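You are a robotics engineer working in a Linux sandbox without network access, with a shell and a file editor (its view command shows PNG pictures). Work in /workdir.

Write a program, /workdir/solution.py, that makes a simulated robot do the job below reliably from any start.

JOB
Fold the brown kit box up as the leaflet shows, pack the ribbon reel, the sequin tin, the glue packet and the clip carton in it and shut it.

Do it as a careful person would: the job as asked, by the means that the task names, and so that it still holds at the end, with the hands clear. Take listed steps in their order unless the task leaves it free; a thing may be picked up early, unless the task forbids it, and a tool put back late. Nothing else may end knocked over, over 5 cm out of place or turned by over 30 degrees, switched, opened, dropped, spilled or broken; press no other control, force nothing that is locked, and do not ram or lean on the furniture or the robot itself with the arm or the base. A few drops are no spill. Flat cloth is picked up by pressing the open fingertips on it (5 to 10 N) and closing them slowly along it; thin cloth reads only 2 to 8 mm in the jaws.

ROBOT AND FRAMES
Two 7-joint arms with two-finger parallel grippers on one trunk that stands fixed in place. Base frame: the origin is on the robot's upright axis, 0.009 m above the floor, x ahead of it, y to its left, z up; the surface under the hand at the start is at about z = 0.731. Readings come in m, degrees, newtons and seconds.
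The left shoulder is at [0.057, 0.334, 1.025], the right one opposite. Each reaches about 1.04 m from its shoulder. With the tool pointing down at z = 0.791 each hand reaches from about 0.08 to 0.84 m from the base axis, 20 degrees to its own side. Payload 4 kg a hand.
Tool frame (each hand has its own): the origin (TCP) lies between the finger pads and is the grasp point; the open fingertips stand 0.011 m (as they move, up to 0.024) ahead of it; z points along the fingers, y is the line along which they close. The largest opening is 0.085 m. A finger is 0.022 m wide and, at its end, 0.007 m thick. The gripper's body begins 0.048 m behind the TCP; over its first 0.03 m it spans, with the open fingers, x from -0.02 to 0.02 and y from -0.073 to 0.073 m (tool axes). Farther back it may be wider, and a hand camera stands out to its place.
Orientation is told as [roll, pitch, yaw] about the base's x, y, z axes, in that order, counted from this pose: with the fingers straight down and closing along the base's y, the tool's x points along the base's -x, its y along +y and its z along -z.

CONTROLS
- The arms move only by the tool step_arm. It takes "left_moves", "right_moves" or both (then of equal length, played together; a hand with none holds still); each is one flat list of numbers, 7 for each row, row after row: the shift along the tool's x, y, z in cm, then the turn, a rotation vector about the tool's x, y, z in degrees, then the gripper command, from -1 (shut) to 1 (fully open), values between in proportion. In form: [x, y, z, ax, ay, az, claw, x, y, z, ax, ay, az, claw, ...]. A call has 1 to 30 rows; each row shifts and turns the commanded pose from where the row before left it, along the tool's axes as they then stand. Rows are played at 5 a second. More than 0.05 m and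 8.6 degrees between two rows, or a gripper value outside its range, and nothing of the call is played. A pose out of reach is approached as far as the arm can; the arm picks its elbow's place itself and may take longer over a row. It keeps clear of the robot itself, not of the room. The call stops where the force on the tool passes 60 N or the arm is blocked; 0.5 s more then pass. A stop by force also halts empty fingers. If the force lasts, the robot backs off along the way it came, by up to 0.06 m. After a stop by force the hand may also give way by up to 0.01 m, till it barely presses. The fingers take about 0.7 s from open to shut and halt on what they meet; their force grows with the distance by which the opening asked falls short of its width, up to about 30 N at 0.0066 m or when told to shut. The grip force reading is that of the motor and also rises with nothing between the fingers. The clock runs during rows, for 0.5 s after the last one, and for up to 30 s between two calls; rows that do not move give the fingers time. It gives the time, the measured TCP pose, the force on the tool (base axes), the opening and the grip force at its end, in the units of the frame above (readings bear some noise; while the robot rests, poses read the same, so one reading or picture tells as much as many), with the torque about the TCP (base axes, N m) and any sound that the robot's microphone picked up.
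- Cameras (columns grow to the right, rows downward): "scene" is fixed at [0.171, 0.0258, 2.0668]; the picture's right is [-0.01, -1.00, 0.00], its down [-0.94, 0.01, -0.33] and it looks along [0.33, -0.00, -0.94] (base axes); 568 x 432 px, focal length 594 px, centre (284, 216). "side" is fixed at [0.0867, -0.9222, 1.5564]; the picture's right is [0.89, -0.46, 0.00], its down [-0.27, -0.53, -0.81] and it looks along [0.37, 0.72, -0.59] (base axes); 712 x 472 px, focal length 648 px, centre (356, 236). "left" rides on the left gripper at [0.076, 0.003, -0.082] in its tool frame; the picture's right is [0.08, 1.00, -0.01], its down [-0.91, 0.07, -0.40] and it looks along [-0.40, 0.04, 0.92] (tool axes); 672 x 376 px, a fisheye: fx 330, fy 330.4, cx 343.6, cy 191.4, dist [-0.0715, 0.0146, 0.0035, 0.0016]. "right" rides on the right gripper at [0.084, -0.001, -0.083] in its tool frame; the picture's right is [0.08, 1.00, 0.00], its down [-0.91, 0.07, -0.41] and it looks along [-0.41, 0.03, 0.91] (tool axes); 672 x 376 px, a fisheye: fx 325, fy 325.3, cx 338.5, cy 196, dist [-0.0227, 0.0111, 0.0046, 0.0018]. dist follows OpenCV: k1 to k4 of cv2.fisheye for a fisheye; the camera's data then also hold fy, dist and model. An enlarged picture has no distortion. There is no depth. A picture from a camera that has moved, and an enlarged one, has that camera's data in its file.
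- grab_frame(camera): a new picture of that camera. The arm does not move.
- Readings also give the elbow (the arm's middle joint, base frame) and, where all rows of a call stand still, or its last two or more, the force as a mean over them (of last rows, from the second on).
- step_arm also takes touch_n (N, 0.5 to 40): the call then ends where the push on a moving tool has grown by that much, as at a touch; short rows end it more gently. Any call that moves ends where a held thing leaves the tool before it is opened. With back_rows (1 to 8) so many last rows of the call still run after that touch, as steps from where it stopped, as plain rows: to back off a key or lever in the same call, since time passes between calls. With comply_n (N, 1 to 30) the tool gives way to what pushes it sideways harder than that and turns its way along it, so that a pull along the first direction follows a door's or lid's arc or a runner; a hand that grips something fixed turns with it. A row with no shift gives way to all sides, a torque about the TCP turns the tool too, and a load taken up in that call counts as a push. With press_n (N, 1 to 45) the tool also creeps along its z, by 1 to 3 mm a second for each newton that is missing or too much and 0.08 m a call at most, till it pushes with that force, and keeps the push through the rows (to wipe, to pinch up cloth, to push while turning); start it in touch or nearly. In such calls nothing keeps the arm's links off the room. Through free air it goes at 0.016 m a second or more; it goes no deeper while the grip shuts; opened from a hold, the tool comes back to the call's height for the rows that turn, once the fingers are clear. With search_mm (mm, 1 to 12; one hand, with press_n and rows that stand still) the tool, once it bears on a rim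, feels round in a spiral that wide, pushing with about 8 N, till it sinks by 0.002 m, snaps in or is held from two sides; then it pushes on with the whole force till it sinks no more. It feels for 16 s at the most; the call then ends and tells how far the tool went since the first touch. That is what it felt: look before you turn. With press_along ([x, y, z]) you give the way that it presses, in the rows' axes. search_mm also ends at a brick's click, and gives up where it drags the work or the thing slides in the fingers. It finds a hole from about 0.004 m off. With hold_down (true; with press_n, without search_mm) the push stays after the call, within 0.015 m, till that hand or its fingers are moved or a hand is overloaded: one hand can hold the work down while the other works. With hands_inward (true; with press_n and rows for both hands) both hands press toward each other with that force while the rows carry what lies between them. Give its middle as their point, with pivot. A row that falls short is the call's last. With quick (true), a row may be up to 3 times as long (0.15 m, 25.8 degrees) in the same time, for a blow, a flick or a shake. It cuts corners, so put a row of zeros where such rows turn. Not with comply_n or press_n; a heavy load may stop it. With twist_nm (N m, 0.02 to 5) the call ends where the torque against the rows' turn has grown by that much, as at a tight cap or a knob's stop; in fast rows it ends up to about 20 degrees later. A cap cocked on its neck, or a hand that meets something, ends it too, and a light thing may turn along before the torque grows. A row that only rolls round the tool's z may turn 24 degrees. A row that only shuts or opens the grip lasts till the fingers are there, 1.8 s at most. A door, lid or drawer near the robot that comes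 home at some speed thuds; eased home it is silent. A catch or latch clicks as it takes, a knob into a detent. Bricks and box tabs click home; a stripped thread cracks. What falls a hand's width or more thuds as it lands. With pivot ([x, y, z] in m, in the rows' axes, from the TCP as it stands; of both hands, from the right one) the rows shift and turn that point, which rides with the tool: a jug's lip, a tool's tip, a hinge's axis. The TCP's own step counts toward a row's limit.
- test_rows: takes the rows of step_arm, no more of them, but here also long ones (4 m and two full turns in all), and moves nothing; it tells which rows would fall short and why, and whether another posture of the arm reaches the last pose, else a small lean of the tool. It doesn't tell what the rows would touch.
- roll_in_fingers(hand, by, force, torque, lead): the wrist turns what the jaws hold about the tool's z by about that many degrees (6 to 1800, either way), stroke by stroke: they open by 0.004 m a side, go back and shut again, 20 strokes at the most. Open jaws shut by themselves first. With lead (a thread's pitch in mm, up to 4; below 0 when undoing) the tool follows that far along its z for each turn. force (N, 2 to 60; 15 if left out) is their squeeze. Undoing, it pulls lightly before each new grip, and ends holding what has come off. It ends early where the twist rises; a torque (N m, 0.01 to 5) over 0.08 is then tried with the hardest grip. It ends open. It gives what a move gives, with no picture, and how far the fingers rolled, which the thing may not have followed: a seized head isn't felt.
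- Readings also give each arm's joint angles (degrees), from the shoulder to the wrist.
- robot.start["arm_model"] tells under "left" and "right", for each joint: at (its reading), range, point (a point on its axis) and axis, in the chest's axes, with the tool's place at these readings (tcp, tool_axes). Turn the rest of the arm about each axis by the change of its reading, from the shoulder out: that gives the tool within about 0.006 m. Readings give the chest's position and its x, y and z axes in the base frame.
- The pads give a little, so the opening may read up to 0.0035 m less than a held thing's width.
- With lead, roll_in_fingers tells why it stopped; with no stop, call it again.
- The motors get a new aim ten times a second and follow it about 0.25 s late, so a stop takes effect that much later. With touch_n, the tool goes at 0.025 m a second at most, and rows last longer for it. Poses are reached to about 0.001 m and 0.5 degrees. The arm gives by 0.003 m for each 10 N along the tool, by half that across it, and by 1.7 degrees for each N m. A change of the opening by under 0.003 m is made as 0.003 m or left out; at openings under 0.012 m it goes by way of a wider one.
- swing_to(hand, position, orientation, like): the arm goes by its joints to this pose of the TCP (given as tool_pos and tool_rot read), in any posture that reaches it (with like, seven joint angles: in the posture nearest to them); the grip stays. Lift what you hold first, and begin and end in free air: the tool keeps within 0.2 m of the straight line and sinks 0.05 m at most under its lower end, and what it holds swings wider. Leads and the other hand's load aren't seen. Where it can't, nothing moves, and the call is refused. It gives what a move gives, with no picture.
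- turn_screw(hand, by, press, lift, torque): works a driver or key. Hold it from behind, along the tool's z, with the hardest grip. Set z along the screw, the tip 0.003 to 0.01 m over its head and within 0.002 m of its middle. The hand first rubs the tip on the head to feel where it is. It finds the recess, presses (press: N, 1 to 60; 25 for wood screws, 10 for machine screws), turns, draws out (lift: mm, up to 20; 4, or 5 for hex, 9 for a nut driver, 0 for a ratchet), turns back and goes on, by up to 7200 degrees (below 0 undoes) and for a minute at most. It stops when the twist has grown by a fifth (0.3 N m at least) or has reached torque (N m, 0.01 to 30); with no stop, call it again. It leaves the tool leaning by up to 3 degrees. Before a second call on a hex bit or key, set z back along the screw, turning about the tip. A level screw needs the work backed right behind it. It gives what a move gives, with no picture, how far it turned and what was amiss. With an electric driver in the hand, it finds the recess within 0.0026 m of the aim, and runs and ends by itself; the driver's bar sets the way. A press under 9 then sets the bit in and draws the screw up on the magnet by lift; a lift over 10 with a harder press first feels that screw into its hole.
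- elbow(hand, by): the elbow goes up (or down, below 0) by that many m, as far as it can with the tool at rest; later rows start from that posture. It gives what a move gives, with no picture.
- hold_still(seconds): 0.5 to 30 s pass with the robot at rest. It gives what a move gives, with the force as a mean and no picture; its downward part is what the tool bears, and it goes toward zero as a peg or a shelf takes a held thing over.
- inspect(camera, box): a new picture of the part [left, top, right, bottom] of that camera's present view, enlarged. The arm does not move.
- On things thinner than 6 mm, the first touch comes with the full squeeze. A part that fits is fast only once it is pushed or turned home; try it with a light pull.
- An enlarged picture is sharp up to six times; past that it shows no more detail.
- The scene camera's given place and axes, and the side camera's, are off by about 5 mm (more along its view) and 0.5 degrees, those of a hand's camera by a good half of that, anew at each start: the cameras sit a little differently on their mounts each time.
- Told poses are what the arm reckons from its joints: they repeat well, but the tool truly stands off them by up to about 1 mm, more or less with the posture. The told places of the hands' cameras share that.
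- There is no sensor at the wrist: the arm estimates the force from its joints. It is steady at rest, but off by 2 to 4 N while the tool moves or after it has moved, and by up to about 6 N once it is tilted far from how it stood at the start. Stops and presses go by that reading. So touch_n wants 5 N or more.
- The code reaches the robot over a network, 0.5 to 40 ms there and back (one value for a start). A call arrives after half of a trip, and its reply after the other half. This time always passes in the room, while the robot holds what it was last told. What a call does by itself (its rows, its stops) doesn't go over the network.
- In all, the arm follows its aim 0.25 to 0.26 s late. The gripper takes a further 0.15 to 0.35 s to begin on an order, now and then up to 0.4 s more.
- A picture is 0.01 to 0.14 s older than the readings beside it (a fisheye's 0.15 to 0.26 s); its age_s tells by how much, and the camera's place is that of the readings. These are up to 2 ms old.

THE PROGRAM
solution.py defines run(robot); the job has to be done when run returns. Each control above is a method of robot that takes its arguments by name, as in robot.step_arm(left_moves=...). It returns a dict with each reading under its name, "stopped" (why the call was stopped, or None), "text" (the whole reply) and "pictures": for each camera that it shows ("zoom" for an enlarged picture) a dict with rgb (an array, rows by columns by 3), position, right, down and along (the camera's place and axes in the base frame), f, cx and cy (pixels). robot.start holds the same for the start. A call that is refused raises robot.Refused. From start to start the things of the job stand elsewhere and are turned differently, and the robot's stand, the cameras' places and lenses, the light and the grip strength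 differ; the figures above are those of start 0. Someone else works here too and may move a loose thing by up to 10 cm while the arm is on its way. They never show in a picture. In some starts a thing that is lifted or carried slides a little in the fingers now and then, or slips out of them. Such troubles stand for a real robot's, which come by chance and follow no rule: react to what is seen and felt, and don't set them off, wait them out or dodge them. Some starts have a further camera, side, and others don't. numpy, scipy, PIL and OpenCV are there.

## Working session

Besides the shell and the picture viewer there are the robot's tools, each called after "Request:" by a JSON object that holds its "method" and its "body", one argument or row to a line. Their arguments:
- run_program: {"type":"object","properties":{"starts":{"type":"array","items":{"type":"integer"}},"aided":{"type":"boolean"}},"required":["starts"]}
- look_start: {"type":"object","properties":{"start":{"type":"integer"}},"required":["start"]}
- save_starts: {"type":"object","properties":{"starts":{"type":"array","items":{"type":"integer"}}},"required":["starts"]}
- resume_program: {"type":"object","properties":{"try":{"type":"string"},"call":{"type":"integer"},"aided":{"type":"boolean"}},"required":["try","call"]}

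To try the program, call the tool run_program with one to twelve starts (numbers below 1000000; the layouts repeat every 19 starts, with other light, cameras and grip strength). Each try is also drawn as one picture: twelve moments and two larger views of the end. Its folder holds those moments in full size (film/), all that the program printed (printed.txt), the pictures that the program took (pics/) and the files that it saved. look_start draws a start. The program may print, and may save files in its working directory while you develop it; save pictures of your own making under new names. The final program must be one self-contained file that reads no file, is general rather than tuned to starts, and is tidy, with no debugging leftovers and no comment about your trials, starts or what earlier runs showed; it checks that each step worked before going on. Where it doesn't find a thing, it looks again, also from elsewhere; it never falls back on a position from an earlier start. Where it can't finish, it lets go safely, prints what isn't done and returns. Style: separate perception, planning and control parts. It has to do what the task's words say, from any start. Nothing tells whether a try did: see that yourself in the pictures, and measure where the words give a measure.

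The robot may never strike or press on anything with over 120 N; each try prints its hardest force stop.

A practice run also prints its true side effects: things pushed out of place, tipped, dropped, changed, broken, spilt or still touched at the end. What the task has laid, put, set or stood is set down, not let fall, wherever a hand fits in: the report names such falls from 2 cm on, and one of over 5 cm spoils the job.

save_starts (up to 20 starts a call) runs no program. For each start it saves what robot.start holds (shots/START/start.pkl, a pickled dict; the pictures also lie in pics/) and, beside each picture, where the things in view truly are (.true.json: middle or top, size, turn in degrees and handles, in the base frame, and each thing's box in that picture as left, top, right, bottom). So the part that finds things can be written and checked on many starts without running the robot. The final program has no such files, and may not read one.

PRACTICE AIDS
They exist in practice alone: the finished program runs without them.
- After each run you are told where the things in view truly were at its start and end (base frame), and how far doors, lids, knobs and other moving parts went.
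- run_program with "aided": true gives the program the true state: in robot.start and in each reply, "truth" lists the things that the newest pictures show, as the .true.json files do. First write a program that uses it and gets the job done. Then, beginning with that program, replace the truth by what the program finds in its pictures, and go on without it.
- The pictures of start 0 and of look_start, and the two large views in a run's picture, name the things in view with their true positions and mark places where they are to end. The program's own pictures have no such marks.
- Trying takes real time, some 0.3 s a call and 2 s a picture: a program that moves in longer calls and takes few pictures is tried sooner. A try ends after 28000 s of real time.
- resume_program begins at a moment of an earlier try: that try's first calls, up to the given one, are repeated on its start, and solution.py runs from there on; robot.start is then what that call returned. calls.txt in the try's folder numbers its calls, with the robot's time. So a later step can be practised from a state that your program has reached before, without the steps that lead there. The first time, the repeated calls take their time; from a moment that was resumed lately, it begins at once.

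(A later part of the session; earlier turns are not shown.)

Request:
{"method": "run_program", "body": {
  "starts": [2,7,1,9],
  "aided": true
}}

```text
start 2: the program ran to its end; ended at 696 s after 404 calls; force stops 0; side effects: none; picture: runs/054_start2/film.png
truly, at the start (base frame, m): brown kit box middle [0.464, 0.129, 0.75], turned 139.0 degrees; ribbon reel middle [0.392, 0.374, 0.757], turned -100.0 degrees; brown kit box inside top [0.463, 0.127, 0.751], turned 139.0 degrees; sequin tin middle [0.503, 0.413, 0.758], turned -72.0 degrees; glue packet middle [0.439, -0.256, 0.758], turned -85.0 degrees; clip carton middle [0.59, -0.278, 0.757], turned -80.0 degrees; brown kit box left back ear middle [0.472, -0.024, 0.75], turned to 0.0 degrees (shut 90.0, open 0.0); brown kit box left lid wing middle [0.393, -0.1, 0.75], turned to 0.0 degrees (shut 90.0, open 0.0); brown kit box left side middle [0.544, 0.06, 0.75], turned to -0.0 degrees (shut 90.0, open 0.0); brown kit box right front ear middle [0.457, 0.283, 0.75], turned to -0.0 degrees (shut 90.0, open 0.0); brown kit box inner wall middle [0.572, 0.254, 0.75], turned to 0.0 degrees (shut 90.0, open 0.0); brown kit box back wall middle [0.392, 0.045, 0.75], turned to -0.0 degrees (shut 90.0, open 0.0); brown kit box lid middle [0.323, -0.035, 0.75], turned to -0.0 degrees (shut 90.0, open 0.0); brown kit box wall top middle [0.554, 0.233, 0.75], turned to -0.0 degrees (shut 90.0, open 0.0); brown kit box front wall middle [0.536, 0.213, 0.75], turned to -0.0 degrees (shut 90.0, open 0.0); brown kit box lid flap middle [0.257, -0.112, 0.75], turned to -0.0 degrees (shut 90.0, open 0.0)
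truly, at the end (base frame, m): brown kit box inside top [0.489, 0.146, 0.751], turned -177.0 degrees; brown kit box wall top middle [0.484, 0.231, 0.798], turned to 90.6 degrees (shut 90.0, open 0.0); brown kit box front wall middle [0.484, 0.235, 0.774], turned to 89.4 degrees (shut 90.0, open 0.0); brown kit box inner wall middle [0.484, 0.227, 0.774], turned to 88.6 degrees (shut 90.0, open 0.0); brown kit box left front ear middle [0.536, 0.234, 0.774], turned to 89.6 degrees (shut 90.0, open 0.0); brown kit box lid middle [0.489, 0.141, 0.794], turned to 94.6 degrees (shut 90.0, open 0.0); brown kit box right lid wing middle [0.415, 0.139, 0.776], turned to 97.6 degrees (shut 90.0, open 0.0); brown kit box right side middle [0.407, 0.143, 0.774], turned to 89.6 degrees (shut 90.0, open 0.0); brown kit box left lid wing middle [0.563, 0.147, 0.776], turned to 97.8 degrees (shut 90.0, open 0.0); brown kit box left side middle [0.57, 0.152, 0.774], turned to 89.6 degrees (shut 90.0, open 0.0); brown kit box back wall middle [0.494, 0.06, 0.774], turned to 87.7 degrees (shut 90.0, open 0.0); box leaflet middle [0.787, 0.088, 0.881], turned -83.0 degrees; flag middle [0.71, 0.644, 0.767], its own corners [[0.69, 0.566, 0.753], [0.65, 0.658, 0.749], [0.648, 0.724, 0.749], [0.809, 0.62, 0.75]], 36% lying open
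truly, parts that move: brown kit box left back ear turns from 90 (shut) to 0 (open) degrees: 0 at the start, -10.5 to 151.4 on the way, 89.4 at the end; brown kit box left lid wing turns from 90 (shut) to 0 (open) degrees: 0 at the start, 0 to 165.4 on the way, 97.8 at the end; brown kit box left side turns from 90 (shut) to 0 (open) degrees: -0 at the start, -0 to 139.5 on the way, 89.6 at the end; brown kit box right front ear turns from 90 (shut) to 0 (open) degrees: -0 at the start, -10.8 to 154.3 on the way, 89.6 at the end; brown kit box inner wall turns from 90 (shut) to 0 (open) degrees: 0 at the start, 0 to 119.2 on the way, 88.6 at the end; brown kit box back wall turns from 90 (shut) to 0 (open) degrees: -0 at the start, -2.3 to 90.5 on the way, 87.7 at the end; brown kit box lid turns from 90 (shut) to 0 (open) degrees: -0 at the start, -1.1 to 94.6 on the way, 94.6 at the end; brown kit box wall top turns from 90 (shut) to 0 (open) degrees: -0 at the start, -0.1 to 91.2 on the way, 90.6 at the end
The box is folded, packed and shut.

start 7: the program ran to its end; ended at 622 s after 340 calls; force stops 0; side effects: none; picture: runs/054_start7/film.png
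truly, at the start (base frame, m): brown kit box middle [0.478, 0.134, 0.743], turned 170.0 degrees; ribbon reel middle [0.378, 0.349, 0.751], turned -88.0 degrees; brown kit box inside top [0.478, 0.132, 0.744], turned 170.0 degrees; sequin tin middle [0.514, 0.401, 0.751], turned -102.0 degrees; glue packet middle [0.433, -0.349, 0.752], turned -99.0 degrees; clip carton middle [0.496, -0.291, 0.75], turned -112.0 degrees; brown kit box front wall middle [0.497, 0.243, 0.743], turned to -0.0 degrees (shut 90.0, open 0.0); brown kit box wall top middle [0.502, 0.27, 0.743], turned to -0.0 degrees (shut 90.0, open 0.0); brown kit box inner wall middle [0.507, 0.296, 0.743], turned to 0.0 degrees (shut 90.0, open 0.0); brown kit box right front ear middle [0.394, 0.263, 0.743], turned to -0.0 degrees (shut 90.0, open 0.0); brown kit box left front ear middle [0.602, 0.226, 0.743], turned to -0.0 degrees (shut 90.0, open 0.0); brown kit box right side middle [0.374, 0.152, 0.743], turned to 0.0 degrees (shut 90.0, open 0.0); brown kit box left side middle [0.582, 0.115, 0.743], turned to 0.0 degrees (shut 90.0, open 0.0); brown kit box lid middle [0.44, -0.079, 0.743], turned to 0.0 degrees (shut 90.0, open 0.0); brown kit box lid flap middle [0.422, -0.179, 0.743], turned to 0.0 degrees (shut 90.0, open 0.0); brown kit box left lid wing middle [0.534, -0.099, 0.743], turned to 0.0 degrees (shut 90.0, open 0.0)
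truly, at the end (base frame, m): brown kit box inside top [0.476, 0.139, 0.744], turned 171.0 degrees; brown kit box wall top middle [0.49, 0.223, 0.791], turned to 90.4 degrees (shut 90.0, open 0.0); brown kit box front wall middle [0.49, 0.226, 0.767], turned to 89.4 degrees (shut 90.0, open 0.0); brown kit box inner wall middle [0.489, 0.219, 0.767], turned to 88.7 degrees (shut 90.0, open 0.0); brown kit box left front ear middle [0.541, 0.214, 0.767], turned to 89.6 degrees (shut 90.0, open 0.0); brown kit box lid middle [0.475, 0.136, 0.787], turned to 92.5 degrees (shut 90.0, open 0.0); brown kit box left lid wing middle [0.549, 0.126, 0.769], turned to 97.4 degrees (shut 90.0, open 0.0); brown kit box right lid wing middle [0.402, 0.15, 0.769], turned to 97.3 degrees (shut 90.0, open 0.0); brown kit box left side middle [0.557, 0.127, 0.767], turned to 89.4 degrees (shut 90.0, open 0.0); brown kit box right side middle [0.395, 0.154, 0.767], turned to 89.4 degrees (shut 90.0, open 0.0); brown kit box back wall middle [0.462, 0.055, 0.767], turned to 89.9 degrees (shut 90.0, open 0.0); box leaflet middle [0.756, 0.045, 0.874], turned -96.0 degrees; flag middle [0.729, 0.568, 0.76], its own corners [[0.702, 0.492, 0.746], [0.67, 0.588, 0.742], [0.675, 0.654, 0.742], [0.826, 0.536, 0.743]], 36% lying open
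truly, parts that move: brown kit box front wall turns from 90 (shut) to 0 (open) degrees: -0 at the start, -0.1 to 92.4 on the way, 89.4 at the end; brown kit box wall top turns from 90 (shut) to 0 (open) degrees: -0 at the start, -0.1 to 91 on the way, 90.4 at the end; brown kit box inner wall turns from 90 (shut) to 0 (open) degrees: 0 at the start, 0 to 118.2 on the way, 88.7 at the end; brown kit box right front ear turns from 90 (shut) to 0 (open) degrees: -0 at the start, -10.8 to 153.5 on the way, 89.6 at the end; brown kit box left front ear turns from 90 (shut) to 0 (open) degrees: -0 at the start, -7.1 to 155.5 on the way, 89.6 at the end; brown kit box right side turns from 90 (shut) to 0 (open) degrees: 0 at the start, 0 to 139.7 on the way, 89.4 at the end; brown kit box left side turns from 90 (shut) to 0 (open) degrees: 0 at the start, 0 to 137.9 on the way, 89.4 at the end; brown kit box lid turns from 90 (shut) to 0 (open) degrees: 0 at the start, -1.1 to 92.5 on the way, 92.5 at the end
The box is folded, packed and shut.

start 1: the program ran to its end; ended at 686 s after 383 calls; force stops 0; side effects: none; picture: runs/054_start1/film.png
truly, at the start (base frame, m): brown kit box middle [0.425, 0.105, 0.735], turned 156.0 degrees; ribbon reel middle [0.437, 0.362, 0.742], turned -88.0 degrees; brown kit box inside top [0.424, 0.103, 0.736], turned 156.0 degrees; sequin tin middle [0.529, 0.384, 0.744], turned -91.0 degrees; glue packet middle [0.398, -0.291, 0.744], turned -116.0 degrees; clip carton middle [0.497, -0.324, 0.743], turned -125.0 degrees; brown kit box inner wall middle [0.491, 0.256, 0.735], turned to 0.0 degrees (shut 90.0, open 0.0); brown kit box wall top middle [0.48, 0.232, 0.735], turned to -0.0 degrees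 (shut 90.0, open 0.0); brown kit box front wall middle [0.469, 0.206, 0.735], turned to -0.0 degrees (shut 90.0, open 0.0); brown kit box right front ear middle [0.373, 0.25, 0.735], turned to -0.0 degrees (shut 90.0, open 0.0); brown kit box left front ear middle [0.567, 0.166, 0.735], turned to -0.0 degrees (shut 90.0, open 0.0); brown kit box left lid wing middle [0.425, -0.134, 0.735], turned to 0.0 degrees (shut 90.0, open 0.0); brown kit box left back ear middle [0.477, -0.038, 0.735], turned to 0.0 degrees (shut 90.0, open 0.0); brown kit box lid middle [0.338, -0.093, 0.735], turned to -0.0 degrees (shut 90.0, open 0.0); brown kit box right side middle [0.328, 0.147, 0.735], turned to 0.0 degrees (shut 90.0, open 0.0); brown kit box left side middle [0.522, 0.063, 0.735], turned to -0.0 degrees (shut 90.0, open 0.0)
truly, at the end (base frame, m): brown kit box inside top [0.465, 0.137, 0.736], turned 170.0 degrees; brown kit box wall top middle [0.479, 0.221, 0.783], turned to 91.8 degrees (shut 90.0, open 0.0); brown kit box front wall middle [0.48, 0.225, 0.759], turned to 89.4 degrees (shut 90.0, open 0.0); brown kit box inner wall middle [0.478, 0.218, 0.759], turned to 87.3 degrees (shut 90.0, open 0.0); brown kit box left front ear middle [0.531, 0.212, 0.759], turned to 89.6 degrees (shut 90.0, open 0.0); brown kit box lid middle [0.464, 0.133, 0.78], turned to 94.3 degrees (shut 90.0, open 0.0); brown kit box right lid wing middle [0.391, 0.148, 0.761], turned to 98.1 degrees (shut 90.0, open 0.0); brown kit box right side middle [0.384, 0.153, 0.759], turned to 89.6 degrees (shut 90.0, open 0.0); brown kit box left side middle [0.545, 0.125, 0.759], turned to 89.6 degrees (shut 90.0, open 0.0); brown kit box left lid wing middle [0.539, 0.122, 0.761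], turned to 94.4 degrees (shut 90.0, open 0.0); brown kit box back wall middle [0.45, 0.053, 0.759], turned to 88.0 degrees (shut 90.0, open 0.0); box leaflet middle [0.752, 0.096, 0.866], turned -104.0 degrees; flag middle [0.752, 0.572, 0.752], its own corners [[0.721, 0.497, 0.738], [0.694, 0.595, 0.734], [0.702, 0.66, 0.734], [0.847, 0.534, 0.735]], 36% lying open
truly, parts that move: brown kit box inner wall turns from 90 (shut) to 0 (open) degrees: 0 at the start, 0 to 117.5 on the way, 87.3 at the end; brown kit box wall top turns from 90 (shut) to 0 (open) degrees: -0 at the start, -0 to 92.6 on the way, 91.8 at the end; brown kit box front wall turns from 90 (shut) to 0 (open) degrees: -0 at the start, -0.1 to 91.5 on the way, 89.4 at the end; brown kit box right front ear turns from 90 (shut) to 0 (open) degrees: -0 at the start, -11.6 to 153.9 on the way, 89.6 at the end; brown kit box left front ear turns from 90 (shut) to 0 (open) degrees: -0 at the start, -8.6 to 156.4 on the way, 89.6 at the end; brown kit box left lid wing turns from 90 (shut) to 0 (open) degrees: 0 at the start, 0 to 161.8 on the way, 94.4 at the end; brown kit box left back ear turns from 90 (shut) to 0 (open) degrees: 0 at the start, -8.5 to 151.8 on the way, 89.4 at the end; brown kit box lid turns from 90 (shut) to 0 (open) degrees: -0 at the start, -1 to 94.3 on the way, 94.3 at the end
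Could not shut the lid: the flap caught on the front wall.
The box is folded, packed and shut.

start 9: the program ran to its end; ended at 674 s after 386 calls; force stops 0; side effects: none; picture: runs/054_start9/film.png
truly, at the start (base frame, m): brown kit box middle [0.525, 0.09, 0.736], turned 174.0 degrees; ribbon reel middle [0.485, 0.348, 0.744], turned -104.0 degrees; brown kit box inside top [0.524, 0.088, 0.738], turned 174.0 degrees; sequin tin middle [0.612, 0.324, 0.745], turned -134.0 degrees; glue packet middle [0.431, -0.283, 0.745], turned -98.0 degrees; clip carton middle [0.517, -0.34, 0.744], turned -92.0 degrees; brown kit box inner wall middle [0.541, 0.254, 0.736], turned to 0.0 degrees (shut 90.0, open 0.0); brown kit box wall top middle [0.538, 0.228, 0.736], turned to -0.0 degrees (shut 90.0, open 0.0); brown kit box front wall middle [0.536, 0.2, 0.736], turned to -0.0 degrees (shut 90.0, open 0.0); brown kit box right front ear middle [0.431, 0.213, 0.736], turned to -0.0 degrees (shut 90.0, open 0.0); brown kit box left front ear middle [0.641, 0.192, 0.736], turned to -0.0 degrees (shut 90.0, open 0.0); brown kit box right lid wing middle [0.407, -0.119, 0.736], turned to 0.0 degrees (shut 90.0, open 0.0); brown kit box lid middle [0.503, -0.125, 0.736], turned to 0.0 degrees (shut 90.0, open 0.0); brown kit box right side middle [0.419, 0.101, 0.736], turned to 0.0 degrees (shut 90.0, open 0.0); brown kit box left side middle [0.63, 0.08, 0.736], turned to 0.0 degrees (shut 90.0, open 0.0); brown kit box lid flap middle [0.493, -0.225, 0.736], turned to 0.0 degrees (shut 90.0, open 0.0)
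truly, at the end (base frame, m): brown kit box inside top [0.479, 0.118, 0.738], turned -177.0 degrees; brown kit box wall top middle [0.474, 0.203, 0.784], turned to 91.7 degrees (shut 90.0, open 0.0); brown kit box front wall middle [0.473, 0.206, 0.761], turned to 89.4 degrees (shut 90.0, open 0.0); brown kit box inner wall middle [0.474, 0.199, 0.761], turned to 87.5 degrees (shut 90.0, open 0.0); brown kit box left front ear middle [0.526, 0.206, 0.761], turned to 89.6 degrees (shut 90.0, open 0.0); brown kit box lid middle [0.479, 0.113, 0.781], turned to 94.0 degrees (shut 90.0, open 0.0); brown kit box left lid wing middle [0.553, 0.12, 0.763], turned to 96.9 degrees (shut 90.0, open 0.0); brown kit box right lid wing middle [0.404, 0.111, 0.763], turned to 97.8 degrees (shut 90.0, open 0.0); brown kit box left side middle [0.56, 0.124, 0.761], turned to 89.6 degrees (shut 90.0, open 0.0); brown kit box right side middle [0.397, 0.114, 0.761], turned to 89.6 degrees (shut 90.0, open 0.0); brown kit box back wall middle [0.484, 0.032, 0.761], turned to 88.4 degrees (shut 90.0, open 0.0); box leaflet middle [0.789, 0.064, 0.868], turned -95.0 degrees
truly, parts that move: brown kit box inner wall turns from 90 (shut) to 0 (open) degrees: 0 at the start, 0 to 122.1 on the way, 87.5 at the end; brown kit box wall top turns from 90 (shut) to 0 (open) degrees: -0 at the start, -0 to 92.5 on the way, 91.7 at the end; brown kit box front wall turns from 90 (shut) to 0 (open) degrees: -0 at the start, -0.1 to 93.7 on the way, 89.4 at the end; brown kit box right front ear turns from 90 (shut) to 0 (open) degrees: -0 at the start, -9.7 to 152.7 on the way, 89.6 at the end; brown kit box left front ear turns from 90 (shut) to 0 (open) degrees: -0 at the start, -8.6 to 155.8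 on the way, 89.6 at the end; brown kit box right lid wing turns from 90 (shut) to 0 (open) degrees: 0 at the start, 0 to 165.2 on the way, 97.8 at the end; brown kit box lid turns from 90 (shut) to 0 (open) degrees: 0 at the start, 0 to 94 on the way, 94 at the end; brown kit box right side turns from 90 (shut) to 0 (open) degrees: 0 at the start, 0 to 139.2 on the way, 89.6 at the end
The box is folded, packed and shut.
```

```bash
cd /workdir && wc -l src/*.py && ls runs | tail -8
```

```text
   96 src/a_base.py
   91 src/b_box.py
  266 src/c_sight.py
  316 src/d_plan.py
  138 src/e_arms.py
  479 src/f_job.py
 1386 total
053_start13
053_start2
053_start5
053_start7
054_start1
054_start2
054_start7
054_start9
```

```bash
cd /workdir && cat src/a_base.py src/b_box.py src/d_plan.py
```

```text
"""Fold a roll-end kit box from its flat blank, pack four things in it and shut it.

The card springs back, so walls, ears and wings are folded past their angle until they rest upright. The lid's flap is
left springy: pressing on the front wall from inside, it keeps the lid shut.

Lengths are in mm, angles in degrees and forces in N, except at the robot's own interface.
"""
import re
from collections import namedtuple

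import cv2
import numpy as np
from scipy import ndimage, optimize
from scipy.spatial.transform import Rotation

# ======================================================================== geometry

HANDS = ('left', 'right')
SIDE = {'left': 1, 'right': -1}
SHOULDER = {hand: np.array([57.0, 334.0 * SIDE[hand], 1025.0]) for hand in HANDS}
WRIST_REACH = (285, 725)
UP = np.array([0.0, 0.0, 1.0])
FINGERS_DOWN = np.diag([-1.0, 1.0, -1.0])
OPEN = 85.0

# A waypoint: the point midway between the fingertips, the tool's axes, the opening and the force to exert there.
Way = namedtuple('Way', 'tip axes width push')


class Trouble(Exception):
    """A step that could not be done."""


class Slip(Trouble):
    """A carried thing has left the fingers."""


def sin(deg):
    return np.sin(np.radians(deg))


def cos(deg):
    return np.cos(np.radians(deg))


def turn(axis, deg):
    return Rotation.from_rotvec(np.multiply(axis, np.radians(deg))).as_matrix()


def wrap(deg, period=360):
    return (deg + period / 2) % period - period / 2


def sweep(first, last, step):
    return np.linspace(first, last, int(np.ceil(abs(last - first) / step)) + 1)


def other(hand):
    return 'left' if hand == 'right' else 'right'


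def tool(yaw, lean_u=0, lean_v=0):
    """Axes of a tool that points down, turned by yaw, with its wrist leaning toward +u and +v."""
    return turn([0, 1, 0], lean_u) @ turn([1, 0, 0], -lean_v) @ turn(UP, yaw) @ FINGERS_DOWN


def at(tip, axes, width=0, push=(0, 0, 0)):
    return Way(np.asarray(tip, float), axes, width, np.asarray(push, float))


def level(way, z):
    """The same waypoint at another height, touching nothing."""
    return at([*way.tip[:2], z], way.axes, way.width)


class Frame:
    """A level frame (u, v, z) that lies on the table."""

    def __init__(self, x, y, z, yaw):
        self.origin = np.array([x, y, z], float)
        self.yaw = float(yaw)
        self.axes = turn(UP, yaw)

    def world(self, local):
        return self.origin + np.asarray(local, float) @ self.axes.T

    def local(self, world):
        return (np.asarray(world, float) - self.origin) @ self.axes

    def world_way(self, way):
        return Way(self.world(way.tip), self.axes @ way.axes, way.width, self.axes @ way.push)

    def local_way(self, way):
        return Way(self.local(way.tip), self.axes.T @ way.axes, way.width, way.push @ self.axes)


# ------------------------------------------------------------------------ the box and the hands
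# The box's frame: origin under the middle of its base, u away from the robot, v toward the front wall.

CARD = 3.0
Panel = namedtuple('Panel', 'parent hinge outward outline')


def mirrored(half):
    return half + [(-u, v) for u, v in reversed(half)]


PANELS = {
    'base': Panel(None, (0, 0), (0, 1), mirrored([(81.5, -86.5), (81.5, 86.5)])),
    'front wall': Panel('base', (0, 86.5), (0, 1), mirrored([(82, 86.5), (82, 134.5)])),
    'wall top': Panel('front wall', (0, 134.5), (0, 1), mirrored([(78.5, 134.5), (78.5, 141)])),
    'inner wall': Panel('wall top', (0, 141), (0, 1),
                        mirrored([(78.5, 141), (75.5, 187), (62, 187), (61, 190), (29, 190), (28, 187)])),
    'back wall': Panel('base', (0, -86.5), (0, -1), mirrored([(81.5, -86.5), (81.5, -134.5)])),
    'lid': Panel('back wall', (0, -134.5), (0, -1), mirrored([(77, -134.5), (77, -296.7)])),
    'flap': Panel('lid', (0, -296.7), (0, -1), mirrored([(71.5, -296.7), (60, -335.4)])),
}
for _end, _s in (('near', -1), ('far', 1)):
    for _name, _parent, _hinge, _outward, _outline in (
            ('side', 'base', (81.5, 0), (1, 0), [(81.5, -82.5), (128.8, -82.5), (128.8, 82.5), (81.5, 82.5)]),
            ('front ear', _end + ' side', (81.5, 82.5), (0, 1),
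             [(84.5, 82.5), (126.7, 82.5), (126.7, 123.5), (116.7, 143), (84.5, 143)]),
            ('back ear', _end + ' side', (81.5, -82.5), (0, -1),
             [(84.5, -82.5), (126.7, -82.5), (126.7, -117.5), (117, -137), (84.5, -137)]),
            ('wing', 'lid', (76.5, 0), (1, 0),
             [(76.5, -138.5), (85, -141.5), (91, -146), (99, -154), (108.5, -168), (116.3, -184), (116.3, -274),
              (76.5, -290)])):
        PANELS[f'{_end} {_name}'] = Panel(_parent, *(np.multiply(part, [_s, 1]) for part in (_hinge, _outward, _outline)))


def folded(name, points, angles):
    """Where points of a panel of the flat blank come to lie when the creases stand at these angles."""
    points = np.asarray(points, float)
    while name:
        panel = PANELS[name]
        if angles.get(name):
            hinge = np.array([*panel.hinge, CARD / 2])
            points = hinge + (points - hinge) @ turn(np.cross([*panel.outward, 0], UP), angles[name]).T
        name = panel.parent
    return points


def rim(outline, spacing=4):
    """Points along an outline, and the outward direction at each."""
    corners = np.array([(u, v, 0) for u, v in outline], float)
    following = np.roll(corners, -1, axis=0)
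    sense = np.sign(np.cross(corners, following)[:, 2].sum())
    points, outward = [], []
    for start, end in zip(corners, following):
        length = np.linalg.norm(end - start)
        count = max(1, round(length / spacing))
        points += [start + (end - start) * (k + 0.5) / count for k in range(count)]
        outward += [sense * np.cross(end - start, UP) / length] * count
    return np.array(points), np.array(outward)


RIMS = {name: rim(panel.outline) for name, panel in PANELS.items()}


def tip_length(width):
    """How far the fingertips stand ahead of the TCP at this opening."""
    return -32.94 + np.sqrt(57.15 ** 2 - (width / 2 - 4.9) ** 2)


def wrist(way):
    return way.tip - way.axes[:, 2] * (310 + tip_length(way.width))


def hand_state(reading, hand):
    """A hand as a reading of the robot gives it, as a waypoint."""
    axes = Rotation.from_euler('xyz', reading[hand + '_tool_rot'], degrees=True).as_matrix() @ FINGERS_DOWN
    width = float(np.clip(1000 * reading[hand + '_width'], 0, 85))
    tip = 1000 * np.array(reading[hand + '_tool_pos']) + axes[:, 2] * tip_length(width)
    return Way(tip, axes, width, -np.array(reading[hand + '_wrist_force']))


def clearance(way, points):
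    """Roughly how far points are from a hand that stands at a waypoint; below 0 inside it."""
    x, y, z = np.moveaxis((points - way.tip) @ way.axes, -1, 0)
    half = way.width / 2
    across = np.interp(-z, [0, 6, 34, 75, 105, 110], [half + 7, half + 13, half + 16, 63 + half / 4, 63 + half / 4, 47])
    behind = np.interp(-z, [34, 40, 90, 95], [11, 20, 20, 47])
    ahead = np.interp(-z, [34, 40, 85, 90, 140, 145], [11, 20, 20, 104, 104, 47])
    between = np.minimum(half - np.abs(y), z + 45)
    return np.max([z, np.abs(y) - across, x - ahead, -x - behind, between], axis=0)


# ======================================================================== planning

# ------------------------------------------------------------------------ folding
# All paths are lists of waypoints in the box's frame.

ABOVE = 80.0
FINGERTIPS = np.array([(i * x, j * y, z) for x, y, z in ((10, 5, 0), (11, 7, -2), (7.5, 13, -7))
                       for i in (-1, 1) for j in (-1, 1)])

# One hand holds the box down while the other works and, from its lookout, checks the work.
Stance = namedtuple('Stance', 'holder hold lookout')
SIDE_STANCE = Stance('right', at((0, -32, CARD + 3), tool(-270, 0, -20), 0, (0, 0, -28)), at((0, 110, 130), tool(270)))
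EAR_STANCE = Stance('left', at((0, 10, CARD + 3), tool(270, 0, 20), 0, (0, 0, -26)), at((0, -170, 130), tool(-270)))
FRONT_STANCE = Stance('right', SIDE_STANCE.hold, at((-40, 220, 130), tool(180)))
WING_STANCE = Stance('left', at((0, -200, CARD), tool(270, 0, 22), 0, (0, 0, -24)), at((0, -260, 130), tool(-270)))
BACK_STANCE = Stance('left', at((0, 10, CARD), tool(270, 0, 20), 0, (0, 0, -20)), at((-40, -280, 220), tool(-180)))
LID_STANCE = Stance('left', at((0, 92, 48), tool(270, 0, 25), 0, (0, 0, -15)), at((-40, -280, 220), tool(-180)))


def landing(hold):
    """Down onto a hold, with its force coming on by degrees."""
    return [level(hold, hold.tip[2] + 9), level(hold, hold.tip[2]), hold._replace(push=hold.push / 2), hold]


def touching(point, normal, axes, force):
    """The shut fingertips against a face, at this point of it."""
    corners = FINGERTIPS @ axes.T
    depth = corners @ normal
    contact = np.average(corners, axis=0, weights=np.exp(depth.min() - depth))
    return at(point - contact - normal * (depth.min() - contact @ normal), axes, 0, -force * normal)


class Flap:
    """A panel that lies flat and is folded up with the back of the shut fingers."""

    def __init__(self, name, hinge, length, yaw):
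        self.name, self.hinge, self.length, self.axes = name, np.array(hinge), length, tool(yaw)
        self.inward = -np.array(PANELS[name].outward)

    def point(self, ahead, z, push_ahead=0, push_up=0):
        return at((*(self.hinge + ahead * self.inward), z), self.axes, 0, (*(push_ahead * self.inward), push_up))

    def approach(self):
        return [self.point(-self.length - 12, z) for z in (ABOVE, 10, 4)]

    def lift(self, top=80, first=17, force=17, bite=3):
        """Along the table into the panel's edge, then up along its arc: friction takes the edge along."""
        edge, radius = -self.length - 5, self.length - bite

        def on_edge(angle, inward):
            across = np.interp(angle, [0, 15], [60, 200]) / self.length
            return self.point(-radius * cos(angle) - 1.5 * sin(angle) - 5, 1.5 + radius * sin(angle) - 1.5 * cos(angle),
                              inward * cos(angle) + across * sin(angle), across * cos(angle) - inward * sin(angle))

        engage = [self.point(edge - 6, 0, 0, -4), self.point(edge, 0, 4, -6),
                  self.point(edge + bite / 2, -1, 0.7 * first, -7), self.point(edge + bite, -1, first + 2, -7)]
        rise = [on_edge(angle, np.interp(angle, [0, 15], [first, force])) for angle in sweep(0, top, 8)]
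        leave = [on_edge(top, 4), self.point(-self.length * cos(top) - 12, self.length + 6),
                 self.point(-self.length - 20, self.length + 6)]
        return engage, rise, leave

    def behind(self, angle):
        """The fingers against the outer face of the panel at this angle."""
        if angle <= 90:
            return self.point(-self.length * cos(angle) - 1.5 * sin(angle) - 13, max(self.length * sin(angle) - 14, 4))
        radius, flank = self.length - 10, np.interp(angle, [130, 150], [1, 0])
        return self.point(-radius * cos(angle) - 1.5 * sin(angle) - 5 - 8 * flank,
                          radius * sin(angle) - 1.5 * cos(angle) + 1.5 - 6 * flank,
                          150 / radius * sin(angle), 150 / radius * cos(angle))

    def overfold(self, top):
        there = [self.point(-self.length - 20, 12)] + [self.behind(a) for a in (*sweep(35, 90, 11), *sweep(100, top, 11))]
        return there, [self.behind(angle) for angle in (*sweep(top, 95, 16), 75, 50)]


SIDES = [Flap('near side', (-81.5, 20), 47.3, 270), Flap('far side', (81.5, 20), 47.3, 270)]
WINGS = [Flap('near wing', (-76.5, -245), 39.8, -270), Flap('far wing', (76.5, -245), 39.8, -270)]
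LID_FLAP = Flap('flap', (0, -296.7), 38.3, -180)
INNER_WALL = Flap('inner wall', (0, 137), 50, 180)

# How the creases may be found after the front wall or the lid has been worked.
FRONT = ('front wall', 'wall top', 'inner wall')
LOCKED_FRONT = dict.fromkeys([*FRONT, 'near side', 'far side', 'near front ear', 'far front ear'], 90)
SPRUNG_FRONTS = [dict(zip(FRONT, angles)) for angles in ((50, 38, 70), (50, 3, 55))]
LIDS = [{'back wall': wall, 'lid': lid} for wall, lid in ((90, 90), (80, 80), (70, 70), (58, 55), (54, 38), (54, 20))]


def ear_paths(name, top=160):
    """Round the crease of an ear that stands in line with its side, and back; pushing low keeps the side upright."""
    hinge = np.array([*PANELS[name].hinge, 8])
    straight, inward = np.array([*PANELS[name].outward, 0]), np.array([-np.sign(hinge[0]), 0, 0])

    def behind(angle, gap=0):
        axes = tool(270 * straight[1], inward[0] * np.interp(angle, [50, 120], [0, 20]))
        ahead = inward * cos(angle) - straight * sin(angle)
        depth = CARD / 2 + gap + (FINGERTIPS @ axes.T @ ahead).max()
        return at(hinge + 40 * (straight * cos(angle) + inward * sin(angle)) - depth * ahead, axes)

    return [behind(0, 28)] + [behind(angle) for angle in sweep(0, top, 12)], [behind(angle) for angle in sweep(top, 60, 18)]


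def front_wall_paths():
    """Under the lifted inner wall, on till the front wall stands, then onto the inner wall."""
    def under(wall, inner):
        slope, lean, depth = wall + inner, np.interp(wall, [25, 75], [20, 0]), np.interp(wall, [20, 80], [21, 11])
        edge = np.array([86.5 + 54 * cos(wall) + 49 * cos(slope) + 1.5 * sin(slope),
                         1.5 + 54 * sin(wall) + 49 * sin(slope) - 1.5 * cos(slope)])
        upward, back = np.array([sin(lean), cos(lean)]), np.array([cos(lean), -sin(lean)])
        flank = np.interp(slope + lean, [125, 150], [1, 0])
        below = depth * upward if slope + lean < 90 else depth * np.array([cos(slope), sin(slope)]) + 6 * flank * upward
        v, z = edge - below + (5 + 8 * flank) * back
        return at((50, v, max(z, 4)), tool(180, 0, lean), 0, (0, -2.5, 0))

    def over(inner):
        return at((50, 92.5 - 38 * sin(inner) + 1.5 * cos(inner), 57 + 38 * cos(inner) + 1.5 * sin(inner)),
                  tool(180), 0, (0, -3.5 * cos(inner), -3.5))

    approach = [at((50, 212, 30), tool(180, 0, 20)), at((50, 206, 5), tool(180, 0, 20))]
    rise = [under(0, 20)] + [under(wall, np.interp(wall, [0, 12, 50], [36, 52, 54]))
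                             for wall in (0, *sweep(0, 15, 4), *sweep(20, 84, 8))]
    return approach, rise + [over(inner) for inner in (55, 62, 70)]


def on_inner_wall(hand, slope, force=7, gap=0, wall=89):
    """The fingertips on the inner wall while it is rolled down over the ears, this far below level."""
    top, turned = np.interp(slope, [40, 90], [15, 60]), np.interp(slope, [-15, -5], [0, 1])
    place, axes = {'left': ((50, 174), tool(180 + 90 * turned, 0, 26 * turned)),
                   'right': ((-22, 177), tool(-270, 0, -30))}[hand]
    point = folded('inner wall', (*place, -gap), dict(zip(FRONT, (wall, top, 180 + slope - wall - top))))
    return touching(point, np.array([0, -sin(slope), cos(slope)]), axes, force)


def sprung_wall_paths(wall, slope):
    """Onto an inner wall that has sprung back from being rolled, and on till it has drawn the front wall upright."""
    slope = min(slope, -15)
    return ([on_inner_wall('left', slope, 0, 10, wall)],
            [on_inner_wall('left', slope, wall=wall) for wall, slope in np.linspace((wall, slope), (89, -15), 10)])


def on_wall(force, lean=20):
    """The fingertips across the top of the front wall."""
    return at((-22, 82 + lean / 3, 51 + lean / 8), tool(270, 0, lean), 0, (0, 0, -force))


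# ------------------------------------------------------------------------ the lid

def holding_flap(wall, flap, width=0, out=19):
    """The fingers along the lid's flap while it lifts the back wall to this angle."""
    angles = {'back wall': wall, 'lid': min(0.7 * wall, 9), 'flap': flap + np.interp(wall, [0, 48], [8, 0])}
    return at(folded('flap', (0, -296.7 - out, CARD / 2), angles), tool(-180, 0, sum(angles.values()) - 90), width)


def behind_lid(wall, lid, nearer=0, lean=42):
    """The fingertips on the lid's outer face; they draw nearer to its crease as it comes over."""
    radius = np.interp(lid, [10, 60], [147, 110]) - nearer
    point = folded('lid', (0, -134.5 - radius, 0), {'back wall': wall, 'lid': lid})
    return touching(point, -np.array([0, sin(wall + lid), cos(wall + lid)]), tool(-180, 0, -lean), 1)


def astride_lid(lid, width=78, gap=0, tilt=13, force=1):
    """One finger on the lid and one behind the back wall, by this gap."""
    slope = 90 - lid
    lean = slope + tilt
    v = -88 - gap + 78 * cos(lean)
    front = np.array([0, v, 49.5 + 1.5 / cos(slope) + (v + 86.5) * sin(slope) / cos(slope)])
    return at(front - width / 2 * np.array([0, cos(lean), sin(lean)]), tool(-180, 0, -lean), width,
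              (0, force * sin(slope), -force * cos(slope)))


def before_flap(lid, flap, force=0, gap=0):
    """The fingers against the edge of the flap that hangs over the front wall."""
    edge = folded('flap', (0, -335, 0), {'back wall': 90, 'lid': lid, 'flap': flap})
    return at(edge + [0, 10 + gap, -10], tool(270, 0, 10), 0, (0, -force, 0))


# ------------------------------------------------------------------------ packing

THING_HEIGHT = 19.0
SPOTS = {'ribbon reel': (-32, 22), 'sequin tin': (32, 22), 'glue packet': (-29, -43), 'clip carton': (31, -43)}
RAISED = 215.0
ASIDE = {'left': at((0, 250, RAISED), tool(180)), 'right': at((-40, -280, RAISED), tool(-180))}


def obstacles(frame, angles, things, leaflet):
    """Points on the box, on loose things and on the leaflet."""
    points = [folded(name, outline, angles) for name, (outline, _) in RIMS.items()]
    for thing in things:
        outline = rim(mirrored([(0.3, -0.5), (0.5, -0.3), (0.5, 0.3), (0.3, 0.5)]) * np.array([thing.length, thing.width]))[0]
        points.append(frame.local(Frame(*thing.middle, thing.yaw).world(outline)))
    if leaflet:
        along, up = (grid.reshape(-1, 1) for grid in np.meshgrid(sweep(-1, 1, 0.1), sweep(0, 260, 15)))
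        points.append(frame.local(leaflet.point + along * leaflet.half_length * np.cross(UP, leaflet.inward)
                                  + up * (UP - 0.6 * leaflet.inward)))
    return np.concatenate(points)


def grasp(name, thing, hand, frame, points):
    """The open hand around a thing, turned so that it keeps clear of these points."""
    u, v, _ = frame.local(thing.middle)
    width = min(thing.width + 16, OPEN)
    yaws = sweep(0, 345, 15) if KINDS[name].round else thing.yaw - frame.yaw + np.array([0, 180])

    def worth(yaw):
        room = min(clearance(at((u, v, z), tool(yaw), width), points).min() for z in (4, 40, 80))
        return min(room, 12) - abs(wrap(yaw - 150 * SIDE[hand])) / 40

    return at((u, v, 7 if max(abs(u), abs(v)) < 80 else 4), tool(max(yaws, key=worth)), width)


def viewing(grip):
    """Above a grip, drawn back so that the hand's camera looks nearly straight down on it."""
    return level(grip._replace(tip=grip.tip - 60 * grip.axes[:, 0]), 90)


def carry_path(name, grip):
    """From where a thing is gripped to over its spot, low and round the far side of the raised lid."""
    u, v, _ = grip.tip
    axes, low, high = tool(180 if KINDS[name].round else 270), 32, 68
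    if v < -90:
        corners = [(152, -375, low), (152, -230, low), (152, -160, high), (112, -85, high)]
        path = [level(grip, low), at((u, min(v, -375), low), grip.axes, grip.width)]
    else:
        corners = []
        share = min(1, 150 / max(abs(u), abs(v), 1))
        path = [level(grip, low)] + [at((share * u, share * v, z), grip.axes, grip.width) for z in (low, high)]
    return path + [at(corner, axes, grip.width) for corner in corners + [(*SPOTS[name], high)]]


# ------------------------------------------------------------------------ where to work

# The room that a stage needs, in the box's frame: each hand's outermost poses, the points that must lie on the table,
# those that must stay short of the leaflet, and the patches (middle, half sizes) where no loose thing may be.
Room = namedtuple('Room', 'poses near far patches')
LID_PATCHES = [(0, -110, 82, 25), (0, -220, 117, 70), (0, -315, 68, 20)]
TRAY_ROOM = Room(
    {'left': [at((u, v, ABOVE), tool(270)) for u, v in ((-145, 20), (145, 20), (-125, 130), (125, 130))]
     + front_wall_paths()[0],
     'right': [at((u, -120, ABOVE), tool(-270)) for u in (-125, 125)] + [SIDE_STANCE.hold, on_inner_wall('right', 35)]},
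    [(-152, 20), (-85, -135), (-80, 190)], [(180, 20), (155, 130), (155, -130), (130, -272)],
    [(0, 0, 137, 142), (0, 20, 156, 15), (0, 165, 78, 25), (25, 205, 38, 23)] + LID_PATCHES)
LID_ROOM = Room(
    {'left': [WING_STANCE.hold, LID_STANCE.hold, at((30, 20, 100), tool(180))],
     'right': [way for flap in (*WINGS, LID_FLAP) for way in flap.approach()]
     + [at((u, v, 68), tool(270)) for u, v in ((152, -160), (112, -85))]
     + [holding_flap(55, 72), holding_flap(0, 60), at((0, -350, 50), behind_lid(0, 0).axes)]},
    [(-140, -245), (-90, 90), (-15, -365)], [(170, -245), (175, -160), (175, -375), (100, 90)],
    [(0, 0, 85, 90), (0, -245, 148, 15), (0, -352, 15, 20)] + LID_PATCHES)


def plane(points):
    return np.asarray(points, float)[..., :2] @ [1, 1j]


def work_place(room, frame, borders, things):
    """The place on the table, near the box's present one, that gives it this room best."""
    x, y, yaw = (np.append(grid, now)[:, None] for grid, now in zip(
        np.meshgrid(sweep(360, 640, 8), sweep(-140, 280, 8), sweep(-24, 21, 3)), [*frame.origin[:2], frame.yaw]))

    def lack(margin):
        return np.sum(np.minimum(margin, 0) ** 2, axis=1)

    def crowding(origin, spin):
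        cost = 0
        for border, points in zip(borders, (room.near, room.far)):
            if border:
                places = (origin + spin * plane(points) - plane(border.point)) / plane(border.inward)
                margin = np.maximum(places.real, np.abs(places.imag) - border.half_length - 50)
                cost += lack(margin) + 0.05 * lack(margin - 20)
        for thing in things:
            place, patches = (plane(thing.middle) - origin) / spin, np.array(room.patches)
            gaps = np.abs(np.stack([place.real, place.imag], axis=-1) - patches[:, :2]) - patches[:, 2:]
            gap = np.linalg.norm(np.maximum(gaps, 0), axis=-1) + np.minimum(gaps.max(axis=-1), 0)
            margin = gap.min(axis=1, keepdims=True) - 34
            cost += lack(margin) + 0.05 * lack(margin - 20)
        return cost

    origin, spin = x + 1j * y, np.exp(1j * np.radians(yaw))
    cost = crowding(origin, spin) + 0.05 * crowding((origin + origin[-1]) / 2, np.sqrt(spin * spin[-1]))
    for hand in HANDS:
        wrists = np.array([wrist(way) for way in room.poses[hand]])
        reach = np.hypot(np.abs(origin + spin * plane(wrists) - plane(SHOULDER[hand])),
                         frame.origin[2] + wrists[:, 2] - SHOULDER[hand][2])
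        margin = np.minimum(reach - WRIST_REACH[0], WRIST_REACH[1] - reach)
        cost += 2 * lack(margin) + 0.05 * lack(margin - 30)
    shift = np.abs(origin - origin[-1] + (spin - spin[-1]) * plane([(0, 150), (0, -300)])).mean(axis=1)
    best = np.argmin(cost + 0.3 * shift + 15 * (shift > 0) + 10 * lack(24 - np.abs(yaw)))
    return Frame(x[best, 0], y[best, 0], frame.origin[2], yaw[best, 0])


def surveying(frame):
    """Poses, in the base frame, from which both hands see the blank from three sides."""
    x, y, z = frame.world([0, -60, 0])
    return [{hand: at((np.clip(x, 400, 520), y + 140 * SIDE[hand], z + height), tool(yaw * SIDE[hand])) for hand in HANDS}
            for yaw, height in ((20, 210), (135, 150), (270, 180))]


def dragging(frame, goal, edge):
    """Where the two hands press on the box to slide it: far apart, within reach and over the table."""
    def worth(way):
        support = (frame.world(way.tip) - edge.point) @ edge.inward if edge else np.inf
        reach = min(np.linalg.norm(place.world(wrist(way)) - SHOULDER['right']) for place in (frame, goal))
        return 10 * min(support - 35, reach - WRIST_REACH[0], 0) - way.tip[0] - way.tip[1]

    choice = [at((u, v, CARD), tool(-270, 0, -10), 0, (0, 0, -8)) for u in (0, 25) for v in sweep(-210, -110, 10)]
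    return {'left': at((0, 30, CARD), tool(270, 0, 10), 0, (0, 0, -8)), 'right': max(choice, key=worth)}


def drag_path(hold, first, last):
    """A hold's path in the base frame while the box slides from one place to another."""
    start, end = ([*frame.origin, frame.yaw] for frame in (first, last))
    count = int(max(np.linalg.norm(last.origin - first.origin) / 8, abs(last.yaw - first.yaw) / 2)) + 2
    shift = last.world(hold.tip) - first.world(hold.tip)
    push = hold.push + 5 * shift / max(np.linalg.norm(shift), 10)
    return [Frame(*values).world_way(hold)._replace(push=push) for values in np.linspace(start, end, count)]
```

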